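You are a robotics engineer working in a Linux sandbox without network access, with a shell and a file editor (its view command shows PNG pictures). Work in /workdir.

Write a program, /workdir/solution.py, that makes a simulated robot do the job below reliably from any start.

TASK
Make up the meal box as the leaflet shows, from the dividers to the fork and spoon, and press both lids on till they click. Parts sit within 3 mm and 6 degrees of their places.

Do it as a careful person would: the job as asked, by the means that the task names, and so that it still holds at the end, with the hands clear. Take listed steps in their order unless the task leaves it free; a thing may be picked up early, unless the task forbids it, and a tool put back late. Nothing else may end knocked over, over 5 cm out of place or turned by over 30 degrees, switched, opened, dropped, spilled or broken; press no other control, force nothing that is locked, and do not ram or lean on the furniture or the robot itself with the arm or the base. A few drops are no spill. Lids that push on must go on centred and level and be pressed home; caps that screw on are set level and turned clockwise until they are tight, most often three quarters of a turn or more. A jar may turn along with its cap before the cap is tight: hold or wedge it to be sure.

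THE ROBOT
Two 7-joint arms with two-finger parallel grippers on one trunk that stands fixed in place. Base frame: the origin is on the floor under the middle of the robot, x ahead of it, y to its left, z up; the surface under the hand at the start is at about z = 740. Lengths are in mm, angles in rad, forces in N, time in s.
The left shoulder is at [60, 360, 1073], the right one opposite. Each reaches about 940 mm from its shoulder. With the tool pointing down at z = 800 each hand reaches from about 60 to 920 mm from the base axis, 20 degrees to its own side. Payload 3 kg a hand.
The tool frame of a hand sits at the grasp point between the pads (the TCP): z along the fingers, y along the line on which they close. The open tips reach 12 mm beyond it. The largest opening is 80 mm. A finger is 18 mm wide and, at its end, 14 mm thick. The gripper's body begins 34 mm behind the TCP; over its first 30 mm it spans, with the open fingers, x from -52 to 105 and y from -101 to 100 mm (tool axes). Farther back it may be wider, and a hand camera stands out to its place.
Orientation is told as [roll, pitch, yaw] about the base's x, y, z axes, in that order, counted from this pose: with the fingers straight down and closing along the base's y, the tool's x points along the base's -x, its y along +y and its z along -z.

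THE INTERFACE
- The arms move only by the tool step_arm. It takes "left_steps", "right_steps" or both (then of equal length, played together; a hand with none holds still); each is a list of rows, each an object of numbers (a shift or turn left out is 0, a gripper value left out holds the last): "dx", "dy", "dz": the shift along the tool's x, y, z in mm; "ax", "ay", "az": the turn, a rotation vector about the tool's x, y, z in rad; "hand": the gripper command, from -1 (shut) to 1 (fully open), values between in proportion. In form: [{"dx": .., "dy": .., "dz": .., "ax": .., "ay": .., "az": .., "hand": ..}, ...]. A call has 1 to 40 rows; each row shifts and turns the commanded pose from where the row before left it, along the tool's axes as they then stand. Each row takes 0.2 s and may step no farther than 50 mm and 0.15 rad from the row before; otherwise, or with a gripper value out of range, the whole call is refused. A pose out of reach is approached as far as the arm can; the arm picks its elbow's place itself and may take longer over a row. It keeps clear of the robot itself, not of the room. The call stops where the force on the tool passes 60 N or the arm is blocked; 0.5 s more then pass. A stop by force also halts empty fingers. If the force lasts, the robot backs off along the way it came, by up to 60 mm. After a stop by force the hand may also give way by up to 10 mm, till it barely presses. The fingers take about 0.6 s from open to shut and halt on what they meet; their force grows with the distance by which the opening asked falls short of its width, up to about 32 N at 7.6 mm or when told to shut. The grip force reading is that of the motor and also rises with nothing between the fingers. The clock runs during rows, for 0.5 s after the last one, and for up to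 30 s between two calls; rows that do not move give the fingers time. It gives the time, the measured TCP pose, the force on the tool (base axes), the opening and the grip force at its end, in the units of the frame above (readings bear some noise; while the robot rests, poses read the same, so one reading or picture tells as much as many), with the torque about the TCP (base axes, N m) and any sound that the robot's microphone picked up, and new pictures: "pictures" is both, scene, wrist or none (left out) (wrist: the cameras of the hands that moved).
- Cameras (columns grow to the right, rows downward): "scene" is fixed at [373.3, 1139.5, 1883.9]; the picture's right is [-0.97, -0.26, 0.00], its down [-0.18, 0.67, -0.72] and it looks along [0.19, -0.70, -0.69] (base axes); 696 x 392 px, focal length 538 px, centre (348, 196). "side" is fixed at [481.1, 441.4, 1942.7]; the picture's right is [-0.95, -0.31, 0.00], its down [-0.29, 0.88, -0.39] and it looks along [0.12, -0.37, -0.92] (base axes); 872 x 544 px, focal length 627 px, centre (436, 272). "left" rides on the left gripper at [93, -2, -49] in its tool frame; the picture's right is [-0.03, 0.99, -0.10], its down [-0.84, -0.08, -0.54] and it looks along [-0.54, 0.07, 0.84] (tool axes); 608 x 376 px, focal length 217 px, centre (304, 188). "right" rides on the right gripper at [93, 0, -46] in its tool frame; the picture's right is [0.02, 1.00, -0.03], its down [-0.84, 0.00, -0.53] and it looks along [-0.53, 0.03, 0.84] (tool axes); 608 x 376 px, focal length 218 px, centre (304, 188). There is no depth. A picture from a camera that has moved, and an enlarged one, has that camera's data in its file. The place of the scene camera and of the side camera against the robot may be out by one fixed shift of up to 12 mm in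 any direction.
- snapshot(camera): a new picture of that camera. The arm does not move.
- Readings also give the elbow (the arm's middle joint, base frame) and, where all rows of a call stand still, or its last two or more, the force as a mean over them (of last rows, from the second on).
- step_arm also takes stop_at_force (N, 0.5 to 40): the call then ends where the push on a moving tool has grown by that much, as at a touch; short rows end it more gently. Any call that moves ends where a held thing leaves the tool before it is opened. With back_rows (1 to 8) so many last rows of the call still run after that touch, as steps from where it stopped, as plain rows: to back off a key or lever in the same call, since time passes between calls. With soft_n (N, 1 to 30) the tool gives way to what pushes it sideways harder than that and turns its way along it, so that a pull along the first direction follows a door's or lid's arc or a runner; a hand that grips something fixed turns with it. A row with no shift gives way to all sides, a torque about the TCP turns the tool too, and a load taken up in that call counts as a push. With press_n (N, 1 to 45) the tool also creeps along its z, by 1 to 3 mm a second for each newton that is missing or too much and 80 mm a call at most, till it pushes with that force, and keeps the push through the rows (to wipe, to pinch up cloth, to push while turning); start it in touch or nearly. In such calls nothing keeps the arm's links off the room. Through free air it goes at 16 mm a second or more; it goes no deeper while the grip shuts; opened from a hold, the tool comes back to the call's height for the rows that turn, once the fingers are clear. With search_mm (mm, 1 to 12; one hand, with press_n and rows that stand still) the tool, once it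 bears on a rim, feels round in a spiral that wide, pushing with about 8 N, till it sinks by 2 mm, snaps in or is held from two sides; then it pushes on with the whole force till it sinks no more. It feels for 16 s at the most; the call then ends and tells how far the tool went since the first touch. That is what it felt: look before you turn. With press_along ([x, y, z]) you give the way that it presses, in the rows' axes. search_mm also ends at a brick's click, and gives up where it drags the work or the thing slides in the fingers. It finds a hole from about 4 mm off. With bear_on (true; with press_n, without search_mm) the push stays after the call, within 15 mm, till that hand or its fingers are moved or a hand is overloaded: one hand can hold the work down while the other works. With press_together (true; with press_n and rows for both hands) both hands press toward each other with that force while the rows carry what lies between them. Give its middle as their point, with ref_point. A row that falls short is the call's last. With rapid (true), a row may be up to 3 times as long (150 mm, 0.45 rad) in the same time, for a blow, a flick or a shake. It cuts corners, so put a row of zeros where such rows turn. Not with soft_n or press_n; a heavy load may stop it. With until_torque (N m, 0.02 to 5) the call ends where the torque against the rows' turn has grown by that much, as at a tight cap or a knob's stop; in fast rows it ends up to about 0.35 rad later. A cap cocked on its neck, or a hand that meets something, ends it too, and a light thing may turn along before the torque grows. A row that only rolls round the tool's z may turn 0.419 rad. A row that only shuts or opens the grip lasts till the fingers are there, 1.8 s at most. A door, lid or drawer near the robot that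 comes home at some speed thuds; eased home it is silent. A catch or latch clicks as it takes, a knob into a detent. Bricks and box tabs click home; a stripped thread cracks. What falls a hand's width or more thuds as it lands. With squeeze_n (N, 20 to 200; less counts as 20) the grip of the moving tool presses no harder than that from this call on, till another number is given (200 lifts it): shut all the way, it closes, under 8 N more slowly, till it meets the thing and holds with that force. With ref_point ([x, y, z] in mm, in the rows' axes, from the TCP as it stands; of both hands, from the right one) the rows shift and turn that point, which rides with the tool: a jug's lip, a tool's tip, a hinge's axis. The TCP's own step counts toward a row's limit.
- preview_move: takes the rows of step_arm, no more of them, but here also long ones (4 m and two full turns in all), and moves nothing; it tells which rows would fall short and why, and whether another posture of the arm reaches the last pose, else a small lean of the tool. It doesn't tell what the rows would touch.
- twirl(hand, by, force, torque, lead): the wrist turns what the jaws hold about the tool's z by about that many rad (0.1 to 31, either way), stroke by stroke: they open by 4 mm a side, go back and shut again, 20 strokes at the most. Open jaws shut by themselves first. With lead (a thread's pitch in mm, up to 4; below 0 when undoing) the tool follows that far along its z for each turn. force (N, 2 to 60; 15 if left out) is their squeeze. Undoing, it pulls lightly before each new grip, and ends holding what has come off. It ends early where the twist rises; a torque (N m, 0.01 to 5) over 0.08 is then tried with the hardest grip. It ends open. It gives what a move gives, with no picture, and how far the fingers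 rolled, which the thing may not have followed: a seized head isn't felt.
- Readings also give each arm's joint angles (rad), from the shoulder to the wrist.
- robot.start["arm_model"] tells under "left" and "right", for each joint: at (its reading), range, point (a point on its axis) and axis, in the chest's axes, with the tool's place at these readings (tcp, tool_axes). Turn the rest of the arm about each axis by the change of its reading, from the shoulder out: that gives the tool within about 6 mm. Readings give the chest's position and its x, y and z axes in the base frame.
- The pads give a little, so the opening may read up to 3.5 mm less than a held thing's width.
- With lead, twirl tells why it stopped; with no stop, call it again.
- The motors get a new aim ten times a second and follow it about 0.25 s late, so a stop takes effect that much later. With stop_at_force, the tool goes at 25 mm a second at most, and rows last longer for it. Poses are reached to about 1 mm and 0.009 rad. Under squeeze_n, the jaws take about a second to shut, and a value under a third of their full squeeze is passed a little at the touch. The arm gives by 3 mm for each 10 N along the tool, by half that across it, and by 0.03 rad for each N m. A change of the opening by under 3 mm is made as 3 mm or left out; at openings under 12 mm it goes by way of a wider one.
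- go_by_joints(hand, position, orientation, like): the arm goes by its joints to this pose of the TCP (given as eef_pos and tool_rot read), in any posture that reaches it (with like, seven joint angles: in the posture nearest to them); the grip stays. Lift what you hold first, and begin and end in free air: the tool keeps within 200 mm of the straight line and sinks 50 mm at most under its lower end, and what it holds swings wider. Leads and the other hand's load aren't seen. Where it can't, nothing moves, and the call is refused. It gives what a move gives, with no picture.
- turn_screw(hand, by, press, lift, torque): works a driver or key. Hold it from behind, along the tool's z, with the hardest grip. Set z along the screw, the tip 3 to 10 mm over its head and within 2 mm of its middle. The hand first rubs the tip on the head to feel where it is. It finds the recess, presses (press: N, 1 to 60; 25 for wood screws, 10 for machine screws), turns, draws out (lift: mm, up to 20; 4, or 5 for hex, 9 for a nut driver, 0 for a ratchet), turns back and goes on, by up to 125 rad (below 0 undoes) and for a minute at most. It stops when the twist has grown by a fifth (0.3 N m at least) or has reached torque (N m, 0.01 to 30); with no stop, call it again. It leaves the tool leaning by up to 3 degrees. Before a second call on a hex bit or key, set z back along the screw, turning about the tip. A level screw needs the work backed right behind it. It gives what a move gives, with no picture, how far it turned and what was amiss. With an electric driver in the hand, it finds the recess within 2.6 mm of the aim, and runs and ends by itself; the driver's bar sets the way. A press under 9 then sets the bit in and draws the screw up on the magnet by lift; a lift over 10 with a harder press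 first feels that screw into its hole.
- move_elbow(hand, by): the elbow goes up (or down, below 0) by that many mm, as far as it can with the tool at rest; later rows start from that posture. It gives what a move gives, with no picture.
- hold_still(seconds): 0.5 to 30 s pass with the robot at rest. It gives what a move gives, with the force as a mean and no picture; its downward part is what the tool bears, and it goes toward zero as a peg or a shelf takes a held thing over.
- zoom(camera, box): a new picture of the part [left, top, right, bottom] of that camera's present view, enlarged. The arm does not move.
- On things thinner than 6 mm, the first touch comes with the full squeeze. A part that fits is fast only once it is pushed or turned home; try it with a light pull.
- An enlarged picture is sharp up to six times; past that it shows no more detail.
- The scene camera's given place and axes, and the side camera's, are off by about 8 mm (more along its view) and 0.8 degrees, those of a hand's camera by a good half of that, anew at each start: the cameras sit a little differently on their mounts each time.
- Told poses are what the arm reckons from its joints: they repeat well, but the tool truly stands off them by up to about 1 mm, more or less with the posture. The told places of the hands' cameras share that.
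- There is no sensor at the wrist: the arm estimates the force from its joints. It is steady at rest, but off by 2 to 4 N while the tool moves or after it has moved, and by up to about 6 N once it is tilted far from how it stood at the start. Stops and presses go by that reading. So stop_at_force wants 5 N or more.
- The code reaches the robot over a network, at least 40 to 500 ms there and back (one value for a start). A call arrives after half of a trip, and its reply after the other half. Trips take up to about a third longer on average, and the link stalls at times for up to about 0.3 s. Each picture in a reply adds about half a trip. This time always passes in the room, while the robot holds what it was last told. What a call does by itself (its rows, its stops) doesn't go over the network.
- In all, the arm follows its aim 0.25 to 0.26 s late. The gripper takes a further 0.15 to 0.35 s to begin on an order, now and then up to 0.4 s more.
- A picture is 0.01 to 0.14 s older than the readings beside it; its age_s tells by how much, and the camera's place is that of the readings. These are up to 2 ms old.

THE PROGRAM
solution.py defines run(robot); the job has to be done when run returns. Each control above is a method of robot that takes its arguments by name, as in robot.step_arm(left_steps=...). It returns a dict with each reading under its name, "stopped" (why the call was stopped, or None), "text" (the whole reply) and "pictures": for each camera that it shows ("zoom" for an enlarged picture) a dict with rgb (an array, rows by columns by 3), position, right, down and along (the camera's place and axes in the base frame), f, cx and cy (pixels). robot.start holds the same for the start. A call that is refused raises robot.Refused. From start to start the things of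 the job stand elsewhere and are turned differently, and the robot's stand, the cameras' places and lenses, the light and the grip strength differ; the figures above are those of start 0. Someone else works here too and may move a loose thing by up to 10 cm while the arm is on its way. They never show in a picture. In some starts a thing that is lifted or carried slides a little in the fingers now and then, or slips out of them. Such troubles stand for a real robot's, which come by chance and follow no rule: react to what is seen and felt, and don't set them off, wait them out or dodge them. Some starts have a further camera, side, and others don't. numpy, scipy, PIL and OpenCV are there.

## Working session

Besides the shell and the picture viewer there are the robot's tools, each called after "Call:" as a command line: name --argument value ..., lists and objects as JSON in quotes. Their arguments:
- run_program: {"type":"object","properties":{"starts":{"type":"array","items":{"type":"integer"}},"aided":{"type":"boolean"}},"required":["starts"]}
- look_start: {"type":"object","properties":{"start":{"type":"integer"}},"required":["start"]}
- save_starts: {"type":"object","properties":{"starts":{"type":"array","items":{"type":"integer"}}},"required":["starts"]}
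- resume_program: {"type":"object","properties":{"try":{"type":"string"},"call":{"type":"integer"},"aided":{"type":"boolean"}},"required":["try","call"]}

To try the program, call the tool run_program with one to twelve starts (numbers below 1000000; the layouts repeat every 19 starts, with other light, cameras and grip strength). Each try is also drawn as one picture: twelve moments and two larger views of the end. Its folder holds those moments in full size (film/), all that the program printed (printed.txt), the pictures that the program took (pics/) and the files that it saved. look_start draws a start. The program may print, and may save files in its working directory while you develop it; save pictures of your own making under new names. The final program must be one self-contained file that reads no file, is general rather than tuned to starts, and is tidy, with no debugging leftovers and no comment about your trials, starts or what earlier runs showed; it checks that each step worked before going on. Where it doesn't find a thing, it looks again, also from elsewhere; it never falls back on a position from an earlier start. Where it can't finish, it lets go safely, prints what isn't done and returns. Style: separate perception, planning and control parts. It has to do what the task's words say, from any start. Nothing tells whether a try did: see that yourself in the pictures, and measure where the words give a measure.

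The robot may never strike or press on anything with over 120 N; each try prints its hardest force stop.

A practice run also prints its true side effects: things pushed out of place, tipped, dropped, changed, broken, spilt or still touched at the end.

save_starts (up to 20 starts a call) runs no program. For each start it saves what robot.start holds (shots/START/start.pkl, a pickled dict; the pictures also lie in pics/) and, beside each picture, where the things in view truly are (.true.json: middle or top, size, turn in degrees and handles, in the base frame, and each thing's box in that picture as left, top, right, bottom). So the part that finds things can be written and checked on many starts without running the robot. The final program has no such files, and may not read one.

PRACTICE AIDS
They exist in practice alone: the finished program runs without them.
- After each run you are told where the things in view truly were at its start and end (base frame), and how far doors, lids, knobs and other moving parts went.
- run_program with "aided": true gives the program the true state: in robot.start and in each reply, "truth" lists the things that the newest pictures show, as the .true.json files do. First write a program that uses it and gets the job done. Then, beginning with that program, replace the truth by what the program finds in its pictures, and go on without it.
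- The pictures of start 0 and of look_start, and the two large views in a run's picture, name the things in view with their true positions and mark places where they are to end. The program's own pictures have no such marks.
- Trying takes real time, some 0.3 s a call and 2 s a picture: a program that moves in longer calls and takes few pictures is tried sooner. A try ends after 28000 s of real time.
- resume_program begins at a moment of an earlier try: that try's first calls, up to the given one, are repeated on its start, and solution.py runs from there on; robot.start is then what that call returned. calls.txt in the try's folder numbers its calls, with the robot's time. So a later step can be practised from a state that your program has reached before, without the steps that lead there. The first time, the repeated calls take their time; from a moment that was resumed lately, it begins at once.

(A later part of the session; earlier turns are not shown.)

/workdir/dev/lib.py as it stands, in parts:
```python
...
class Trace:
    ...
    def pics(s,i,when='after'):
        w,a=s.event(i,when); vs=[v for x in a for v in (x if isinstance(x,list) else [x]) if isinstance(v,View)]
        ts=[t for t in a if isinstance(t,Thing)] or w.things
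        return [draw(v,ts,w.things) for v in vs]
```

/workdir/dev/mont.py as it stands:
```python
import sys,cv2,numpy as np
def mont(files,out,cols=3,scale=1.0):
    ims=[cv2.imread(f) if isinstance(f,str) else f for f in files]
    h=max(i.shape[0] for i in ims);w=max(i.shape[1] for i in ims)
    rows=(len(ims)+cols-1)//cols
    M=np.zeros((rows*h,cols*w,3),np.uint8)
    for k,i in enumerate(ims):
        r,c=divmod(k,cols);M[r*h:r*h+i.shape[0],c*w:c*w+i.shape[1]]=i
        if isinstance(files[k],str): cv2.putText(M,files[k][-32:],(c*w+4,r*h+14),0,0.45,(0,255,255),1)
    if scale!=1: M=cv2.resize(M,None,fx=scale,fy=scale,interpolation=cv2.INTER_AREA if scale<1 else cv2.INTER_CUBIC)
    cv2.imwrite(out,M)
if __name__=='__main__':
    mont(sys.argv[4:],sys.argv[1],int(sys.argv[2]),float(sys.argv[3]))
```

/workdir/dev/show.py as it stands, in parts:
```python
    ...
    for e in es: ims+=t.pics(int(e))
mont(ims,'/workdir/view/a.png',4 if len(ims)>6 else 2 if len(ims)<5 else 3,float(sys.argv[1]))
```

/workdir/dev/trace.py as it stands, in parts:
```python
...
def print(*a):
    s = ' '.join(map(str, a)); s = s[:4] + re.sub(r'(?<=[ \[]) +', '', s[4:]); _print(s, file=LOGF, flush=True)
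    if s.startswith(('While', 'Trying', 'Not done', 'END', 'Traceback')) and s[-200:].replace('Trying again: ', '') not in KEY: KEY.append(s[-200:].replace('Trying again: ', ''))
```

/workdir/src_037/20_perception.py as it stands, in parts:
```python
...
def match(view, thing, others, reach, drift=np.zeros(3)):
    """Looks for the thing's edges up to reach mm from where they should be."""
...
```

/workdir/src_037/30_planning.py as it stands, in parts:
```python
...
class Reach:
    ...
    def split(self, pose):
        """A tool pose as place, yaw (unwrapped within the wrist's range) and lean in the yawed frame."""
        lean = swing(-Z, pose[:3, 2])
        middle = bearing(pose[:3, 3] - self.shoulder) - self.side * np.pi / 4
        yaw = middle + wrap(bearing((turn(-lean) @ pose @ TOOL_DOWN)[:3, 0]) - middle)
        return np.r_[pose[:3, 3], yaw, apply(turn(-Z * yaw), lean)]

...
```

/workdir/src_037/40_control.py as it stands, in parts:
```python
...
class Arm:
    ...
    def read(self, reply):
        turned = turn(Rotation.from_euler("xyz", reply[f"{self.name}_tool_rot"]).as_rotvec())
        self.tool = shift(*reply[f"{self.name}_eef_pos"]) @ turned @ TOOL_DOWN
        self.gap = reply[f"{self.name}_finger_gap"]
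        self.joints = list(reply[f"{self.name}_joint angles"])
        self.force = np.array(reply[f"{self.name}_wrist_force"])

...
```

```bash
cd /workdir/dev && cat lib.py && cat trace.py && grep -n "box lid\|lid" ../runs/037_start126/trace.txt | tail -50 | cut -c1-230
```

```text
"""loads src/*.py into this namespace, plus helpers for the old datasets"""
import glob,sys,pickle,time,json,os
os.environ['OMP_NUM_THREADS']='1'
for _f in sorted(glob.glob('/workdir/src/*.py')): exec(compile(open(_f).read(),_f,'exec'))
sys.path.insert(0,'/workdir/dev')
from mont import mont
np.set_printoptions(precision=2,suppress=True,linewidth=170)
cv2.setNumThreads(1)
NAMES={'meal box':BOX,'long divider':LONG,'short divider':SHORT,'short divider2':SHORT,'rice tub':RICE,'stew tub':STEW,'sauce pot':POT,'sauce pot lid':CAP,'takeaway fork':FORK,'takeaway spoon':SPOON,'meal box lid':LID,'meal box leaflet':LEAFLET}
DIRS=sorted(glob.glob('/workdir/runs/00[56]_*'),key=lambda s:int(s.split('start')[1]))
def campose(c):
    T=shift(*c['position']); U,_,V=np.linalg.svd(np.stack([c['right'],c['down'],c['along']],1)); T[:3,:3]=U@V; return T
def tpose(t): return shift(*t['centre'])@turn(Z*np.radians(t['yaw']))@shift(z=-t['size'][2]/2)
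def old(d,cal=True):
    L=pickle.load(open(d+'/log.pkl','rb')); mounts={}; x=pickle.load(open('/workdir/dev/ba1.pkl','rb')); key='../runs/'+d.split('/')[-1]
    for h in('left','right'):
        Ms=[inv(l['tcp'])@campose(l['pic']) for l in L if l['hand']==h]
        mounts[h]=Mount(Ms[0]@nudge(np.median([difference(Ms[0],M) for M in Ms],0)))
        if cal: mounts[h].error=x[key,h].copy()
    vs=[]
    for l in L:
        c=l['pic']; tools={k:v[0] for k,v in l['tcps'].items()}; tools[l['hand']]=campose(c)@inv(mounts[l['hand']].told)
        v=View(c['rgb'],c['f'],np.array([c['cx'],c['cy']])-.5,l['hand'],mounts[l['hand']],tools,{k:v[1] for k,v in l['tcps'].items()}); v.tag=l['tag']; v.truth=l['truth']; vs.append(v)
    return vs,mounts,truths(vs[:8]),x[key,'s'][0]
def truths(vs):
    th={}
    for v in vs:
        for t in v.truth:
            k=t['name']
            if k=='short divider' and k in th and norm(np.subtract(th[k]['centre'],t['centre']))>10: k+='2'
            th[k]=t
    return th
def draw(v,things,others=(),k=1,g=.7):
    im=(255*(v.rgb[...,::-1]/255.)**g).astype(np.uint8); im=cv2.resize(im,None,fx=k,fy=k,interpolation=cv2.INTER_CUBIC)
    for t in things:
        m=match(v,t,others,.7)
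        for a,h in zip(v.pixels(m.points),m.hits): cv2.circle(im,tuple(np.round(((a+.5)*k-.5)*16).astype(int)),14,(0,255,255) if h else (255,0,255),-1,cv2.LINE_AA,4)
    return im[::-1,::-1].copy()
KINDS={k.name:k for k in NAMES.values()}
def mkworld(things,bare,boards):
    w=World(740); w.things=[Thing(KINDS[t[0]],*t[1:]) for t in things]; w.box=w.things[0]; w.table=w.box.pose[2,3]; w.scale=w.box.scale; w.top=bare; w.boards=boards; w.blocks=boards*0; return w
def oldworlds():
    r={**pickle.load(open('/workdir/dev/id0.pkl','rb')),**pickle.load(open('/workdir/dev/id1.pkl','rb'))}
    return {int(d.split('start')[1]):mkworld(r[d][0],*r[d][2:]) for d in DIRS if d in r}
def topview(w,extra=(),label=''):
    im=np.zeros(w.top.shape+(3,),np.uint8); im[w.top>0]=170; im[w.boards>0]=(60,110,150)
    for t,c in [(t,(0,0,255)) for t in w.things if not t.holder]+[(t,(255,0,0)) for t in extra]:
        for p in t.kind.body.pieces: cv2.polylines(im,[cv2.convexHull(np.c_[w.cells(apply(t.frame(),p))[::-1]].astype(np.int32))],True,c)
    im=im[::-1,::-1].copy(); cv2.putText(im,str(label),(5,20),0,.7,(0,255,255),2); return im
class Trace:
    def __init__(s,d):
        if not d.startswith('/'): d='/workdir/runs/'+d
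        s.d=d; s.__dict__.update(pickle.load(open(d+'/trace.pkl','rb'))); s.mounts={h:Mount(m) for h,m in s.told.items()}
        s.files=dict(zip(sorted(s.views),sorted([f for f in glob.glob(d+'/pics/*.png') if '/000_' not in f],key=lambda f:int(os.path.basename(f).split('_')[0]))[-len(s.views):]))
        for h,m in s.ev[-1]['mounts'].items(): s.mounts[h].error=m
    def view(s,n):
        f,c,h,tools,gaps,truth=s.views[n]; v=View(cv2.imread(s.files[n])[...,::-1].copy(),f,c,h,s.mounts[h],tools,gaps); v.n=n; v.truth=truth; return v
    def event(s,i,when='before'):
        e=s.ev[i]; w=mkworld(e[when],s.top,s.boards) if e[when] else World(740)
        if w.box: w.seated=[w.things[k] for k in e['seated']] if 'seated' in e else [t for k,t in enumerate(w.things) if w.in_box(t) and t.kind in(LONG,RICE,STEW,POT) and ('thing',k)!=e['args'][0] and (i+1>=len(s.ev) or s.ev[i+1]['args'][0]!=('thing',k))]
        dec={'thing':lambda k:w.things[k],'view':s.view,'views':lambda l:[s.view(n) for n in l],'kind':KINDS.get,'raw':lambda x:x}
        return w,[dec[k](x) for k,x in e['args']]
    def pics(s,i,when='after'):
        w,a=s.event(i,when); vs=[v for x in a for v in (x if isinstance(x,list) else [x]) if isinstance(v,View)]
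        ts=[t for t in a if isinstance(t,Thing)] or w.things
        return [draw(v,ts,w.things) for v in vs]
# ---- dev only ----
import re, pickle, sys, time, traceback
np.set_printoptions(precision=1, suppress=True, linewidth=200)
LAST = []; EV = []; VIEWS = []; JOB = []
class Spy:
    def __init__(s, r): s._r = r; s.n = 0; s.start = r.start; s.Refused = r.Refused; s.last = r.start; s.truth = None
    def __getattr__(s, name):
        def call(**k):
            s.n += 1
            r = getattr(s._r, name)(**k)
            if 'truth' in r and r['truth']: s.truth = r['truth']
            if 't' in r and 'left_eef_pos' in r: s.last = r
            if name == 'step_arm':
                h = 'left' if 'left_steps' in k else 'right'
                opt = {a: b for a, b in k.items() if not a.endswith('_steps') and a != 'press_along'}
                extra = {a: b for a, b in r.items() if a not in s.start and a != 'truth' and 'mean' not in a and 'joints allow' not in a and 'as much as was asked' not in str(b) and not a.startswith('stop')}
                if opt or r['stopped'] or extra:
                    print(f"   #{s.n} {h[0]}", *[f"{a[:5]}{b:.0f}" for a, b in opt.items()], f"z{r[h+'_eef_pos'][2]} F{np.array(r[h+'_wrist_force']).round().astype(int)} g{r[h+'_finger_gap']}", 'touch' if 'as much as was asked' in str(r['stopped']) else (r['stopped'] or ''), extra or '')
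            return r
        return call
def state(w): return [(t.kind.name, t.pose.copy(), t.scale, t.holder) for t in w.things]
def short(a):
    if isinstance(a, Thing): return f"{a.kind.name}{a.middle if not a.holder else '(held)'}"
    if isinstance(a, Arm): return a.name
    if isinstance(a, Pick): return f"pick {a.hand} {a.grip.tool[:3,3]} z{a.grip.tool[:3,2].round(2).tolist()} open {a.opening} cost {a.cost:.1f}"
    if isinstance(a, (bool, np.bool_, str)): return str(a)
    if isinstance(a, float): return f"{a:.2f}"
    if isinstance(a, list) and a and isinstance(a[0], Thing): return str([short(t) for t in a])
    return ''
QS = []
_fit = fit
def fit(leeways, views, *a, **k):
    r = _fit(leeways, views, *a, **k)
    QS.append(' '.join(t.kind.name[:5] + ':' + ','.join(f"{100*h/max(n,1):.0f}/{n:.0f}" for h, n in v) for t, v in list(r.items())[:2]))
    return r
_view = Driver.view
def view(self, arm, pic):
    v = _view(self, arm, pic); v.n = self.robot.n; v.truth = self.robot.truth; VIEWS.append(v); return v
Driver.view = view
def spy_world(name):
    f = getattr(World, name)
    def g(w, *a, **k):
        before = state(w); QS.clear(); t0 = time.process_time()
        enc = [('thing', w.things.index(x)) if isinstance(x, Thing) else ('view', x.n) if isinstance(x, View) else ('views', [v.n for v in x]) if isinstance(x, list) and x and isinstance(x[0], View) else ('kind', x.name) if isinstance(x, Kind) else ('raw', x if isinstance(x, (tuple, np.ndarray, float, int)) else None) for x in a]
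        r = f(w, *a, **k)
        EV.append(dict(name=name, seated=[w.things.index(t) for t in w.seated], args=enc, before=before, after=state(w), mounts={h: m.mount.error.copy() for h, m in JOB[0].arms.items()}))
        ch = ' '.join(f"d{difference(before[i][1], w.things[i].pose) * [1,1,1,57,57,57]}" for kk, i in enc if kk == 'thing')
        print(f"  E{len(EV)-1} {name}", *filter(None, map(short, a)), '->', short(r), ch, '|', ' '.join(QS) if name in ('missing', 'clings') else (QS[-1] if QS and name.startswith(('measure', 'match')) else ''))
        return r
    setattr(World, name, g)
for _n in [n for n in vars(World) if n.startswith(('find', 'measure', 'calib', 'refind', 'missing', 'identify', 'match_up', 'clings'))]: spy_world(_n)
def spy_job(name):
    f = getattr(Job, name)
    def g(j, *a, **k):
        if name not in ('misfit', 'lower'): print(f"#{j.driver.robot.n} {name}", *filter(None, map(short, a)))
        r = f(j, *a, **k)
        if name == 'lower': print('   lowered to', round(r, 1), difference(a[1], a[0].tool) * [1,1,1,57,57,57])
        if name == 'misfit' and norm(r[0]) < 30 and LAST != [str(r)]: LAST[:] = [str(r)]; print('MISFIT', a[0].kind.name, r[0], r[1] * 57.3)
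        return r
    setattr(Job, name, g)
_pt = plan_transfer
def plan_transfer(*a):
    r = _pt(*a); print('  ', short(r)); return r
for _n in ('search', 'misfit', 'take', 'put', 'lower', 'press_on', 'slide', 'hand_over', 'set_down', 'check_cutlery'):
    if hasattr(Job, _n): spy_job(_n)
_ut = Driver.unwind
def ut(d, arm):
    j = arm.joints; s = arm.stuck; _ut(d, arm); print('   JOINTS', arm.name, 'STUCK' * s, np.array(j), np.array(arm.joints))
Driver.unwind = ut
_init = Job.__init__
def init(j, robot): _init(j, robot); JOB.append(j)
Job.__init__ = init
def verdict(j, spy):
    out = []
    for t in j.world.seated:
        if t.kind in (FORK, SPOON): out.append(f"{t.kind.name[0]}{j.misfit(t)[0][:2]}")
    for v in VIEWS[::-1]:
        T = {t['name']: t for t in v.truth or []}
        if all(k in T for k in ('meal box', 'takeaway fork', 'takeaway spoon')):
            b = T['meal box']; B = inv(shift(*b['centre']) @ turn(Z * np.radians(b['yaw'])))
            out += ['true'] + [str((apply(B, T[k]['centre']) - Y * y * j.world.scale)[:2]) for k, y in (('takeaway fork', -35), ('takeaway spoon', -68))]
            break
    return ' '.join(out) + f" clicks {len(j.caught)} slides {[n for t, n in j.touches.items() if t.kind in (FORK, SPOON)]}"
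_run = run
def run(robot):
    spy = Spy(robot)
    try: _run(spy)
    except Exception: print(traceback.format_exc()[-1500:])
    j = JOB[0]
    try: print('END', verdict(j, spy))
    except Exception: print(traceback.format_exc()[-500:])
    print('END t', spy.last['t'], 'calls', spy.n, 'views', len(VIEWS), 'cpu', round(time.process_time()))
    pickle.dump(dict(ev=EV, views={v.n: (v.focal, v.centre, v.hand, v.tools, v.gaps, v.truth) for v in VIEWS}, told={h: a.mount.told for h, a in j.arms.items()}, top=j.world.top, boards=j.world.boards, final=state(j.world)), open('trace.pkl', 'wb'))
    LOGF.close(); _print('\n'.join(KEY))
_print = print; LOGF = open('trace.txt', 'w'); KEY = []
def print(*a):
    s = ' '.join(map(str, a)); s = s[:4] + re.sub(r'(?<=[ \[]) +', '', s[4:]); _print(s, file=LOGF, flush=True)
    if s.startswith(('While', 'Trying', 'Not done', 'END', 'Traceback')) and s[-200:].replace('Trying again: ', '') not in KEY: KEY.append(s[-200:].replace('Trying again: ', ''))
269:  E114 measure_load box lid(held) -> True d[5.9 0. -3.1 0. -6.3 -0.1] | box l:0/0,0/0,94/17,100/21
270:  E115 match_up box lid(held) box[706.7 104.5 758.1] -> d[0. -0. -0. -0. 0. 0.] d[0. 0. 0. 0. 0. -0.] | box l:0/0,0/0,100/19,95/21 box:86/161,88/126,100/84,100/82
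271:  E116 measure_load box lid(held) -> True d[-3.6 -0.1 2.9 -0. 5.9 0. ] | box l:100/9,100/13,94/18,90/20
272:  E117 match_up box lid(held) box[706.6 104.5 758.1] -> d[-1.8 0. 0.7 -0. 0.8 0. ] d[0. 0. 0. -0. 0. -0.] | box l:100/10,100/13,68/19,70/20 box:77/157,92/121,100/82,100/79
273:Trying again: the box lid does not go into its seat.
276:  E118 measure_load box lid(held) -> True d[6. -0. -3.1 0. -6.7 -0. ] | box l:0/0,0/0,95/19,95/21
277:  E119 match_up box lid(held) box[706.9 104.3 758.1] -> d[0. 0. -0. 0. 0. -0.] d[-0. 0. 0. 0. 0. -0.] | box l:0/0,0/0,95/19,95/21 box:85/159,72/122,100/84,100/81
278:  E120 measure_load box lid(held) -> True d[-3.6 -0.2 2.6 -0.2 5. 0.2] | box l:100/8,100/12,95/19,95/21
279:  E121 match_up box lid(held) box[706.9 104.8 758.1] -> d[-2.2 0.1 1. 0.1 1.3 -0. ] d[-0. 0. 0. 0. 0. 0.] | box l:100/10,100/12,53/17,55/20 box:86/156,95/119,100/83,100/79
280:  E122 measure_load box lid(held) -> True d[6. 0. -3.1 0.1 -6.3 -0.1] | box l:0/0,0/0,100/19,95/21
281:  E123 match_up box lid(held) box[706.7 104.6 758.1] -> d[0. -0. -0. 0. 0. -0.] d[-0. -0. -0. 0. -0. -0.] | box l:0/0,0/0,95/19,95/21 box:90/162,96/125,100/84,100/82
282:  E124 measure_load box lid(held) -> True d[-3.3 -0.2 2.3 -0.2 4.5 0.2] | box l:100/9,100/12,79/19,81/21
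283:  E125 match_up box lid(held) box[706.9 104.8 758.1] -> d[-2.1 0.1 0.9 0.1 1.3 -0. ] d[0. 0. 0. 0. 0. -0.] | box l:100/10,100/12,53/17,60/20 box:86/154,96/120,100/83,100/81
284:Trying again: the box lid does not go into its seat.
286:  E126 measure_load box lid(held) -> True d[5.3 0.1 -2.8 0. -5.9 -0.1] | box l:0/0,0/0,94/17,100/21
287:  E127 match_up box lid(held) box[706.7 104.6 758.1] -> d[0.2 0. -0. 0.1 0.1 -0. ] d[0. 0. 0. -0. -0. -0.] | box l:0/0,0/0,94/17,100/21 box:78/161,77/124,100/84,98/81
288:  E128 measure_load box lid(held) -> True d[-3.2 -0.1 2.4 -0. 4.9 0.1] | box l:100/10,100/12,94/18,81/21
289:  E129 match_up box lid(held) box[706.7 104.8 758.1] -> d[-2.1 0.1 0.9 0. 1.1 0. ] d[0. 0. 0. 0. 0. 0.] | box l:90/10,100/12,53/17,67/21 box:84/157,93/118,100/82,100/80
290:  E130 measure_load box lid(held) -> True d[5.7 0. -2.9 0.1 -6. -0.1] | box l:0/0,0/0,95/19,95/21
291:  E131 match_up box lid(held) box[706.7 104.7 758.1] -> d[0. 0. -0. 0. 0. -0.] d[0. 0. 0. 0. 0. 0.] | box l:0/0,0/0,95/19,95/21 box:86/161,93/123,100/84,99/82
292:  E132 measure_load box lid(held) -> True d[-3.1 -0.2 2.5 -0.1 5.2 0.1] | box l:100/10,100/13,94/18,90/20
293:  E133 match_up box lid(held) box[706.8 105. 758.1] -> d[-2.5 0.1 1. 0. 1.3 -0. ] d[-0. 0. 0. 0. 0. -0.] | box l:100/10,100/13,61/18,67/21 box:86/155,92/116,100/82,100/79
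294:Trying again: the box lid does not go into its seat.
296:  E134 measure_load box lid(held) -> True d[5.9 0.1 -3.1 0.1 -6.6 -0.1] | box l:0/0,0/0,94/17,95/21
297:  E135 match_up box lid(held) box[706.8 104.6 758.1] -> d[-0. 0.1 0. 0. -0. -0. ] d[0. 0. -0. 0. 0. 0.] | box l:0/0,0/0,94/18,95/21 box:81/159,75/126,100/84,100/81
298:  E136 measure_load box lid(held) -> True d[-3.3 -0.2 2.6 -0.1 5.2 0.1] | box l:100/10,100/13,94/18,95/21
299:  E137 match_up box lid(held) box[706.8 104.8 758.1] -> d[-2. 0. 0.8 -0. 1.2 0. ] d[0. 0. -0. 0. 0. 0.] | box l:100/10,100/13,61/18,65/20 box:83/155,92/117,100/82,100/79
300:  E138 measure_load box lid(held) -> True d[5.7 0.1 -3. 0.1 -6.2 -0.1] | box l:0/0,0/0,100/18,95/21
301:  E139 match_up box lid(held) box[706.9 104.5 758.1] -> d[0. 0.1 -0. 0. 0. -0. ] d[-0. 0. 0. -0. -0. 0.] | box l:0/0,0/0,100/19,95/22 box:86/161,95/124,100/83,100/81
302:  E140 measure_load box lid(held) -> True d[-3.3 -0.2 2.4 -0.2 4.7 0.1] | box l:100/8,100/12,94/18,90/20
303:  E141 match_up box lid(held) box[706.9 104.6 758.1] -> d[-2.2 0.1 0.9 0.1 1.1 -0. ] d[0. 0. -0. -0. -0. 0.] | box l:100/9,100/11,59/17,65/20 box:84/156,94/114,100/83,100/80
304:Trying again: the box lid does not go into its seat.
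306:  E142 measure_load box lid(held) -> True d[5.8 -0. -2.9 0. -5.7 -0.1] | box l:0/0,0/0,100/19,95/21
307:  E143 match_up box lid(held) box[706.7 104.5 758.1] -> d[0.1 -0. -0. -0. 0. 0. ] d[-0. 0. 0. 0. 0. 0.] | box l:0/0,0/0,95/19,95/21 box:79/160,81/119,100/84,100/81
308:  E144 measure_load box lid(held) -> True d[-3.3 -0.2 2.6 -0.2 5.3 0.2] | box l:100/9,100/12,94/18,95/22
309:  E145 match_up box lid(held) box[706.6 104.6 758.1] -> d[-2.5 0.1 0.8 0. 0.7 -0. ] d[0. 0. 0. -0. -0. -0.] | box l:100/10,100/12,59/17,60/20 box:85/156,94/115,100/83,100/80
310:  E146 measure_load box lid(held) -> True d[5.8 0.1 -3. 0.1 -6.1 -0.2] | box l:0/0,0/0,100/19,95/21
311:  E147 match_up box lid(held) box[706.5 104.7 758.1] -> d[0. 0. -0. 0. 0. -0.] d[0. 0. 0. -0. 0. 0.] | box l:0/0,0/0,100/19,95/21 box:87/164,93/122,100/84,100/81
312:  E148 measure_load box lid(held) -> True d[-3.1 -0.2 2.5 -0.1 5.2 0.1] | box l:100/9,100/12,94/18,90/20
313:  E149 match_up box lid(held) box[706.6 104.7 758.1] -> d[-2.1 0. 0.7 -0. 0.6 0. ] d[0. 0. 0. 0. 0. -0.] | box l:100/10,100/12,59/17,65/20 box:85/155,96/115,100/83,100/79
314:Trying again: the box lid does not go into its seat.
316:  E150 measure_load box lid(held) -> True d[5.4 0.1 -2.8 0.1 -5.8 -0.1] | box l:0/0,0/0,94/18,95/21
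317:  E151 match_up box lid(held) box[706.6 104.7 758.1] -> d[0. 0. -0. 0. 0. -0.] d[0. 0. 0. 0. 0. -0.] | box l:0/0,0/0,100/19,95/21 box:79/161,82/124,100/84,100/81
325:  E153 measure box lid[706.4 103.9 797.5] -> True d[1. 0. 2. 0.8 -0. 0.4] | box l:100/62,98/51
326:MISFIT box lid [-0.4 -0.2 3.1] [-1.1 0.4 0.1]
327:#600 press_on box lid[706.4 103.9 797.5]
328:  E154 missing box lid[706.4 103.9 797.5] -> d[0. -0. -0. -0. 0. 0.] | box:94/108
334:  E156 measure box lid[708.7 104.8 795.5] -> True d[-0.3 -0.6 -2. -0.5 0.3 -0.2] | box l:100/41,100/65
335:MISFIT box lid [-0.3 0.2 1.1] [-0.6 0.1 -0.1]
338:END f[1.1 -0.4] s[0. 0.7] clicks 2 slides [1, 1]
```

```bash
cd /workdir && sed -n '/^def match/,/^def leeway/p' src/20_perception.py && sed -n '1,110p' src/20_perception.py
```

```text
def match(view, thing, others, reach, drift=np.zeros(3)):
    """Looks for the thing's edges up to reach mm from where they should be."""
    to_camera = shift(*drift) @ inv(view.camera) @ thing.frame(view.tools)
    hands = [h for h in view.hands if h.holder != view.hand or FINGER is h.kind is not thing.kind]
    others = [other for other in others if other is not thing] + hands
    found = [(np.zeros((0, 3)), np.zeros((0, 2)), np.zeros(0), np.zeros(0), np.zeros(0, bool))]
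    for outline in thing.kind.outlines:
        points, normals = silhouette(view, [apply(to_camera, piece) for piece in outline.pieces], outline.overlap)
        clear = unhidden(view, points, outline.tone, others)
        if clear.sum() < 3:
            continue
        points, normals = points[clear], normals[clear]
        per_mm = view.focal / np.median(points[:, 2])
        span = int(np.clip(reach * per_mm, 2, 90))
        offsets, drop = find_edges(view, view.pixels(points), normals, outline.tone, span)
        weights = ramp(drop, 0.06, 0.26) / (1 + (offsets / (0.25 * span + 0.2)) ** 2) ** 2 / (1 + 0.4 * span) ** 2
        found.append((points, normals, offsets, weights, (drop > 0.07) & (np.abs(offsets) < max(1.0, 0.6 * per_mm))))
    return Match(*map(np.concatenate, zip(*found)))


def view_drifts(views, holder):
    """For each view, the key and expected size of its camera's shift off the reckoned place.

    Where a held thing is fitted, all is taken as its own arm reckons it, so that only the other arm is off.
    """
    return {view: (view.hand, 0.05 if view.hand == holder else 0.8) if holder else (view, 0.25) for view in views}


def fit(leeways, views, others, reaches, mounts=(), sizing=False, carriers=None):
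    """Moves things until their outlines lie on the edges in the views.

    leeways gives each thing's expected error: shifts and turns along its axes, or its holder's; carriers tells which
    things also go along with another of them. The errors of the given camera mounts (for which the fingers serve as
    well) and the things' size can be fitted along with them.
    Returns, for each thing, a row (outline points on an edge, outline points in sight) for each view.
    """
    drifts = view_drifts(views, next((thing.holder for thing in leeways if thing.holder), None))
    spreads = {**leeways, **{key: [size] * 3 for key, size in drifts.values()},
               **{mount: [3, 3, 8, 0.006, 0.006, 0.006] for mount in mounts}, "size": [0.05 if sizing else 1e-6]}
    limits = np.cumsum([0] + [len(spread) for spread in spreads.values()])
    slots = {key: np.arange(a, b) for key, a, b in zip(spreads, limits, limits[1:])}
    stiffness = 1 / np.concatenate(list(spreads.values())) ** 2
    state = np.zeros(limits[-1])
    for mount in mounts:
        state[slots[mount]] = mount.error
    begun = {thing: (thing.pose, thing.scale) for thing in leeways}
    movers = {thing: [thing] + ([carriers[thing]] if thing in (carriers or ()) else []) for thing in leeways}
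    pivots = {t: np.eye(4) if t.holder else shift(*(t.middle - t.pose[:3, 3])) @ t.pose for t in leeways}
    tally = {thing: np.zeros((len(views), 2)) for thing in leeways}
    for reach in reaches:
        normal, pull = np.diag(stiffness), -stiffness * state
        for index, view in enumerate(views):
            drift = drifts[view][0]
            for thing in list(leeways) + (view.fingers if view.mount in mounts else []):
                found = match(view, thing, others, reach, state[slots[drift]] * (thing.holder != view.hand))
                points, depth = found.points, found.points[:, 2:]
                slope = view.focal / depth * np.c_[found.normals, -(found.normals * points[:, :2] / depth).sum(1)]
                columns = {drift: slope} if thing.holder != view.hand else {}
                if view.mount in mounts:
                    columns[view.mount] = -np.c_[slope, np.cross(points, slope)]
                if thing in leeways:
                    tally[thing][index] = found.hits.sum(), len(points)
                    origin = (inv(view.camera) @ thing.frame(view.tools))[:3, 3]
                    columns["size"] = ((points - origin) * slope).sum(1, keepdims=True)
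                for mover in movers.get(thing, ()):
                    to_pivot = inv(view.tools.get(mover.holder, np.eye(4)) @ pivots[mover]) @ view.camera
                    levers, turned = apply(to_pivot, points) - state[slots[mover][:3]], slope @ to_pivot[:3, :3].T
                    columns[mover] = np.c_[turned, np.cross(levers, turned)]
                used, rows = np.concatenate([slots[key] for key in columns]), np.hstack(list(columns.values()))
                normal[np.ix_(used, used)] += rows.T @ (found.weights[:, None] * rows)
                pull[used] += rows.T @ (found.weights * found.offsets)
        state += np.linalg.solve(normal, pull)
        for thing, (pose, scale) in begun.items():
            for mover in movers[thing]:
                pose = pivots[mover] @ nudge(state[slots[mover]]) @ inv(pivots[mover]) @ pose
            thing.pose, thing.scale = pose, scale * (1 + state[-1])
        for mount in mounts:
            mount.error = state[slots[mount]]
    return tally


def quality(tally):
    """The share of an outline that lies on edges; low where little of it is in sight."""
    hits, seen = np.reshape(tally, (-1, 2)).sum(0)
    return hits / (seen + 5)


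def beats(tally, rival, margin=0.02):
    """Whether a fit has more of its outline on edges than another, and not merely by having less of it in sight."""
    more_hits, more_seen = np.subtract(tally, rival).sum(0)
    return quality(tally) > quality(rival) + margin and more_hits >= more_seen / 2


# ---- What is known of the table ------------------------------------------------------

COARSE = (7, 5, 4, 3, 2, 1.5, 1, 0.7)           # how far from an outline its edges are sought, round by round
FINE = (3, 2, 1.5, 1, 0.7, 0.7)
SURE, LIKELY = 0.85, 0.6                        # the merit from which on a find is believed: at once, at a second look
PLAY = (1, 1, 0.3, 0.005, 0.005, 0.02)          # the leeway of a part in the box against the box


def leeway(thing):


# ======================================================================================
# Perception: things, pictures, and fitting the one to the other
# ======================================================================================

@dataclass(eq=False)
class Thing:
    kind: Kind
    pose: np.ndarray                    # in the base frame, or in the tool frame of its holder
    scale: float = 1.0
    holder: str = None
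    lost: bool = False                  # whether it has left this pose and has to be searched for

    def frame(self, tools=None):
        """Takes nominal shape points to the base frame."""
        parent = tools[self.holder] if self.holder else np.eye(4)
        return parent @ self.pose @ np.diag([self.scale] * 3 + [1.0])

    @property
    def middle(self):
        return apply(self.pose, self.scale * (self.kind.body.low + self.kind.body.high) / 2)

    @property
    def radius(self):
        return self.scale * norm(self.kind.body.high - self.kind.body.low) / 2

    @property
    def skin(self):
        return apply(self.pose, self.scale * self.kind.body.skin)


def hand_things(hand, gap):
    fingers = [Thing(FINGER, turn(Z * angle) @ shift(y=gap / 2), holder=hand) for angle in (0, np.pi)]
    return fingers + [Thing(PALM, np.eye(4), holder=hand)]


@dataclass(eq=False)
class Mount:
    """Where a hand's camera sits in its tool frame: as told, and the error found by calibration."""
    told: np.ndarray
    error: np.ndarray = field(default_factory=lambda: np.zeros(6))

    @property
    def pose(self):
        return self.told @ nudge(self.error)


@dataclass(eq=False)
class View:
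    """A picture from a hand's camera, with the state of both hands when it was taken."""
    rgb: np.ndarray
    focal: float
    centre: np.ndarray
    hand: str
    mount: Mount
    tools: dict
    gaps: dict

    @property
    def camera(self):
        return self.tools[self.hand] @ self.mount.pose

    @property
    def hands(self):
        return [thing for hand, gap in self.gaps.items() for thing in hand_things(hand, gap)]

    @property
    def fingers(self):
        return hand_things(self.hand, self.gaps[self.hand])[:2]

    def pixels(self, points):
        """Where points given in the camera's frame fall in the picture."""
        return self.centre + self.focal * points[:, :2] / points[:, 2:]

    def shows(self, pixels, margin=5):
        return ((pixels > margin) & (pixels < np.array(self.rgb.shape[1::-1]) - 1 - margin)).all(1)

    def uncovered(self, things):
        """A mask of the pixels that neither the hands nor these things cover."""
        mask = np.ones(self.rgb.shape[:2], np.uint8)
        for thing in self.hands + list(things):
            to_camera = inv(self.camera) @ thing.frame(self.tools)
            for piece in (thing.kind.opaque or thing.kind.body).pieces:
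                corners = in_front(apply(to_camera, piece))
                if len(corners) and not (thing.kind is PALM and thing.holder == self.hand and piece[:, 0].min() > 0):
                    cv2.fillConvexPoly(mask, cv2.convexHull(self.pixels(corners).astype(np.int32)), 0)
        return cv2.erode(mask, np.ones((5, 5), np.uint8))


def in_front(corners, depth=8.0):
    """The part of a convex piece that lies before the camera."""
    front, back = corners[corners[:, 2] >= depth], corners[corners[:, 2] < depth]
    if not len(front) or not len(back):
        return front
    t = (front[:, None, 2:] - depth) / (front[:, None, 2:] - back[None, :, 2:])
    return np.vstack([front, (front[:, None] * (1 - t) + back[None] * t).reshape(-1, 3)])


# ---- Colours and the first search ----------------------------------------------------

def colour_maps(view):
    """How much each pixel has each colour, judged against the table as the picture shows it."""
    logs = np.log(cv2.GaussianBlur(view.rgb.astype(np.float32), (0, 0), 0.6) + 8)
    sample = logs[::4, ::4].reshape(-1, 3)
    sample = sample[sample[:, 2] >= np.percentile(sample[:, 2], 60)]
    logs -= np.median(sample, axis=0)
    light, u, v = logs.mean(2), logs[..., 0] - logs[..., 1], logs[..., 1] - logs[..., 2]
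    grey = ramp(np.abs(u + v), 0.32, 0.16)
```

```bash
cd /workdir/dev && cat > watchstat.py <<'E'
import re,glob,sys,collections
rows=collections.defaultdict(list)
for d in sorted(glob.glob('/workdir/runs/'+sys.argv[1])):
    try: L=open(d+'/trace.txt').read().split('\n')
    except: continue
    seen=set()
    for l in L:
        m=re.match(r'\s*E(\d+) measure_load (.*?)\(held\).*\| .*?:(\S+)',l)
        if m and len(m[3].split(','))==4 and (m[2] not in seen or m[2]=='short divider'):
            seen.add(m[2]); t=[int(x.split('/')[1]) for x in m[3].split(',')]
            rows[m[2]].append((t[1],t[3],d.split('/')[-1].replace('start','')+':'+m[1]))
for k,v in rows.items():
    v.sort(); print(k,len(v),'median',v[len(v)//2][0],' '.join(f'{c}({a},{b})' for a,b,c in v[:8]))
E
python3 watchstat.py '03[1-7]*'; sed -n '/^def silhouette/,/^def unhidden/p' ../src/20_perception.py; grep -n "CAMOUFLAGE" ../src/*.py; sed -n '/^LID/,/^LEAFLET/p' ../src/10_shapes.py; sed -n '/def hides/,/^@data/p' ../src/10_shapes.py
```

```text
long divider 71 median 148 036_114:20(0,252) 032_76:20(30,255) 031_19:20(31,251) 037_126:24(60,132) 033_83:24(70,130) 035_106:20(92,51) 037_125:20(92,51) 031_51:27(92,139)
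short divider 187 median 83 035_103:106(0,96) 035_103:90(0,100) 035_103:102(0,101) 035_103:110(0,101) 035_103:98(0,101) 035_103:100(0,102) 035_103:96(0,102) 035_103:108(0,104)
rice tub 70 median 163 032_72:44(132,278) 036_110:41(136,317) 036_108:41(140,283) 031_62:41(141,260) 033_91:47(142,298) 032_70:41(144,295) 035_99:41(144,302) 031_51:60(144,313)
stew tub 70 median 164 036_107:47(104,292) 032_69:51(110,239) 037_126:51(113,329) 033_88:55(125,265) 037_125:47(127,257) 035_106:47(134,279) 033_90:46(138,244) 034_87:37(140,331)
sauce pot 70 median 74 033_88:61(40,109) 032_69:57(48,158) 036_113:53(49,174) 037_113:53(51,171) 037_126:57(51,182) 035_105:53(54,262) 036_108:53(56,102) 033_85:56(57,200)
pot lid 70 median 57 035_104:58(0,76) 035_95:60(0,80) 031_66:58(0,99) 037_123:58(0,113) 031_51:80(0,140) 037_127:61(3,143) 032_70:61(6,143) 037_125:59(10,81)
fork 69 median 124 031_64:70(74,106) 037_121:70(93,120) 035_102:69(96,119) 033_83:72(99,110) 033_116:72(106,118) 031_62:68(108,121) 034_87:60(109,110) 031_52:68(112,126)
spoon 69 median 119 033_89:82(72,100) 031_64:79(76,107) 037_127:79(81,125) 031_52:77(82,75) 032_70:82(85,102) 037_121:79(87,119) 031_51:98(92,99) 036_109:79(93,93)
box lid 69 median 22 033_92:94(0,18) 032_69:96(0,19) 037_126:94(0,21) 033_88:102(0,23) 031_19:102(3,15) 036_107:90(10,21) 031_62:90(16,34) 033_83:94(16,40)
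def silhouette(view, pieces, overlap, spacing=5.0):
    """Points along the outline of convex pieces (camera frame), and its outward normals in the picture."""
    starts, ends, first = [], [], [0]
    for corners in filter(len, map(in_front, pieces)):
        ring = corners[cv2.convexHull(view.pixels(corners).astype(np.float32), returnPoints=False)[:, 0]]
        starts.append(ring)
        ends.append(np.roll(ring, -1, axis=0))
        first.append(first[-1] + len(ring))
    if not starts:
        return np.zeros((0, 3)), np.zeros((0, 2))
    a, b = np.vstack(starts), np.vstack(ends)
    sides = view.pixels(b) - view.pixels(a)
    lengths = norm(sides, axis=1) + 1e-9
    normals = sides[:, ::-1] * (1, -1) / lengths[:, None]
    run = np.r_[0, np.cumsum(lengths)]
    stations = np.arange(spacing / 2, run[-1], spacing)
    side = np.searchsorted(run, stations) - 1
    t = (stations - run[side]) / lengths[side]
    t = (t * a[side, 2] / (t * a[side, 2] + (1 - t) * b[side, 2]))[:, None]
    points = a[side] * (1 - t) + b[side] * t
    keep = view.shows(view.pixels(points))
    points, side = points[keep], side[keep]
    beside = view.pixels(points) + normals[side] * (-0.01 if overlap else 1.5)
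    outside = np.maximum.reduceat(beside @ normals.T - (view.pixels(a) * normals).sum(1), first[:-1], axis=1) > 0
    keep = ~outside.any(1) if overlap else outside.all(1)
    return points[keep], normals[side[keep]]


def unhidden(view, points, tone, others):
../src/20_perception.py:191:CAMOUFLAGE = {"dark": (POT, LID, FINGER), "red": DIVIDERS, "orange": (STEW,), "green": CUTLERY}
../src/20_perception.py:233:            ends = points[near] + rays[near] * (300 if other.kind in CAMOUFLAGE.get(tone, ()) else -3)
    def hides(self, eye, points, margin):
        """Which of the sight lines from the eye to the points pass through the shape."""
        a, b = self._heights(eye) - margin, self._heights(points) - margin
        crossing = a / np.where(a == b, 1e-9, a - b)
        enter = np.where(a > 0, np.where(b < 0, crossing, 2.0), 0.0)
        leave = np.where((a <= 0) & (b > 0), crossing, 1.0)
        return (np.maximum.reduceat(enter, self.first_planes, axis=1)
                < np.minimum.reduceat(leave, self.first_planes, axis=1)).any(1)


@dataclass(eq=False)
```

```bash
cd /workdir/dev && cat show.py && cat > showw.py <<'E'
from lib import *
ims=[]
for a in sys.argv[1:]:
    r,e=a.split(':'); T=Trace(r.replace('_','_start')); ims.append(T.pics(int(e))[1])
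ims=[cv2.resize(i,(400,int(400*i.shape[0]/i.shape[1]))) for i in ims]
H=max(i.shape[0] for i in ims); ims=[np.pad(i,((0,H-i.shape[0]),(0,0),(0,0))) for i in ims]
while len(ims)%3: ims.append(ims[0]*0)
cv2.imwrite('/workdir/view/a.png',np.vstack([np.hstack(ims[k:k+3]) for k in range(0,len(ims),3)]))
E
python3 showw.py 035_104:58 037_123:58 036_114:20 033_92:94 033_88:102 037_126:94; sed -n '/^@dataclass(eq=False)/,$p' ../src/10_shapes.py | sed -n '1,40p'; grep -n -A8 "^CAP\|^LID" ../src/10_shapes.py
```

```text
from lib import *
ims=[]
for a in sys.argv[2:]:
    d,*es=a.split(':'); t=Trace(d.replace('_','_start'))
    for e in es: ims+=t.pics(int(e))
mont(ims,'/workdir/view/a.png',4 if len(ims)>6 else 2 if len(ims)<5 else 3,float(sys.argv[1]))
@dataclass(eq=False)
class Outline:
    """Convex pieces whose joint silhouette (or only their overlap) stands out by a tone."""
    tone: str
    pieces: list
    overlap: bool = False


@dataclass(eq=False)
class Pattern:
    """Points of a thing that show a colour and points round them that do not, for a first search."""
    colour: str
    grain: float
    on: np.ndarray
    off: np.ndarray


@dataclass(eq=False)
class Kind:
    name: str
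    body: Body
    outlines: list
    pattern: Pattern = None
    folds: int = 1                      # how many times it looks the same in one turn about z; 0 if round
    faces: tuple = (np.eye(4),)         # the ways in which it can lie on a level surface
    scales: bool = True                 # whether it shares the size factor of the set
    opaque: Body = None                 # what blocks the view, if not the whole body


FLOOR = 4.2
WALL = 3.0
BOX_X, BOX_Y, BOX_Z = 98.0, 90.0, 30.0
RING_Y, RING_Z = 36.0, 9.3
DIVIDER_Z, RIB_X = 24.7, 29.5
TUB_X, TUB_Y, TUB_Z = 28.8, 46.6, 43.7
POT_R, POT_Z, POT_TAPER = 22.15, 33.85, 0.079
CAP_R, CAP_Z = 25.6, 12.5
COVER_Z, HANDLE_Y, HANDLE_Z = 36.0, 6.72, 57.8
BOARD_Z, BLOCK_Z = 9.5, 18.5

111:CAP_R, CAP_Z = 25.6, 12.5
112-COVER_Z, HANDLE_Y, HANDLE_Z = 36.0, 6.72, 57.8
113-BOARD_Z, BLOCK_Z = 9.5, 18.5
114-
115-
116-def box_kind():
117-    arc = np.linspace(0, np.pi / 2, 4)
118-    rings = [(1.5 * (1 - np.cos(t)), BOX_Z - 1.5 * (1 - np.sin(t))) for t in arc]
119-    rings += [(0.77 + 2.5 * (1 - np.cos(t)), 2.5 * (1 - np.sin(t))) for t in arc]
```

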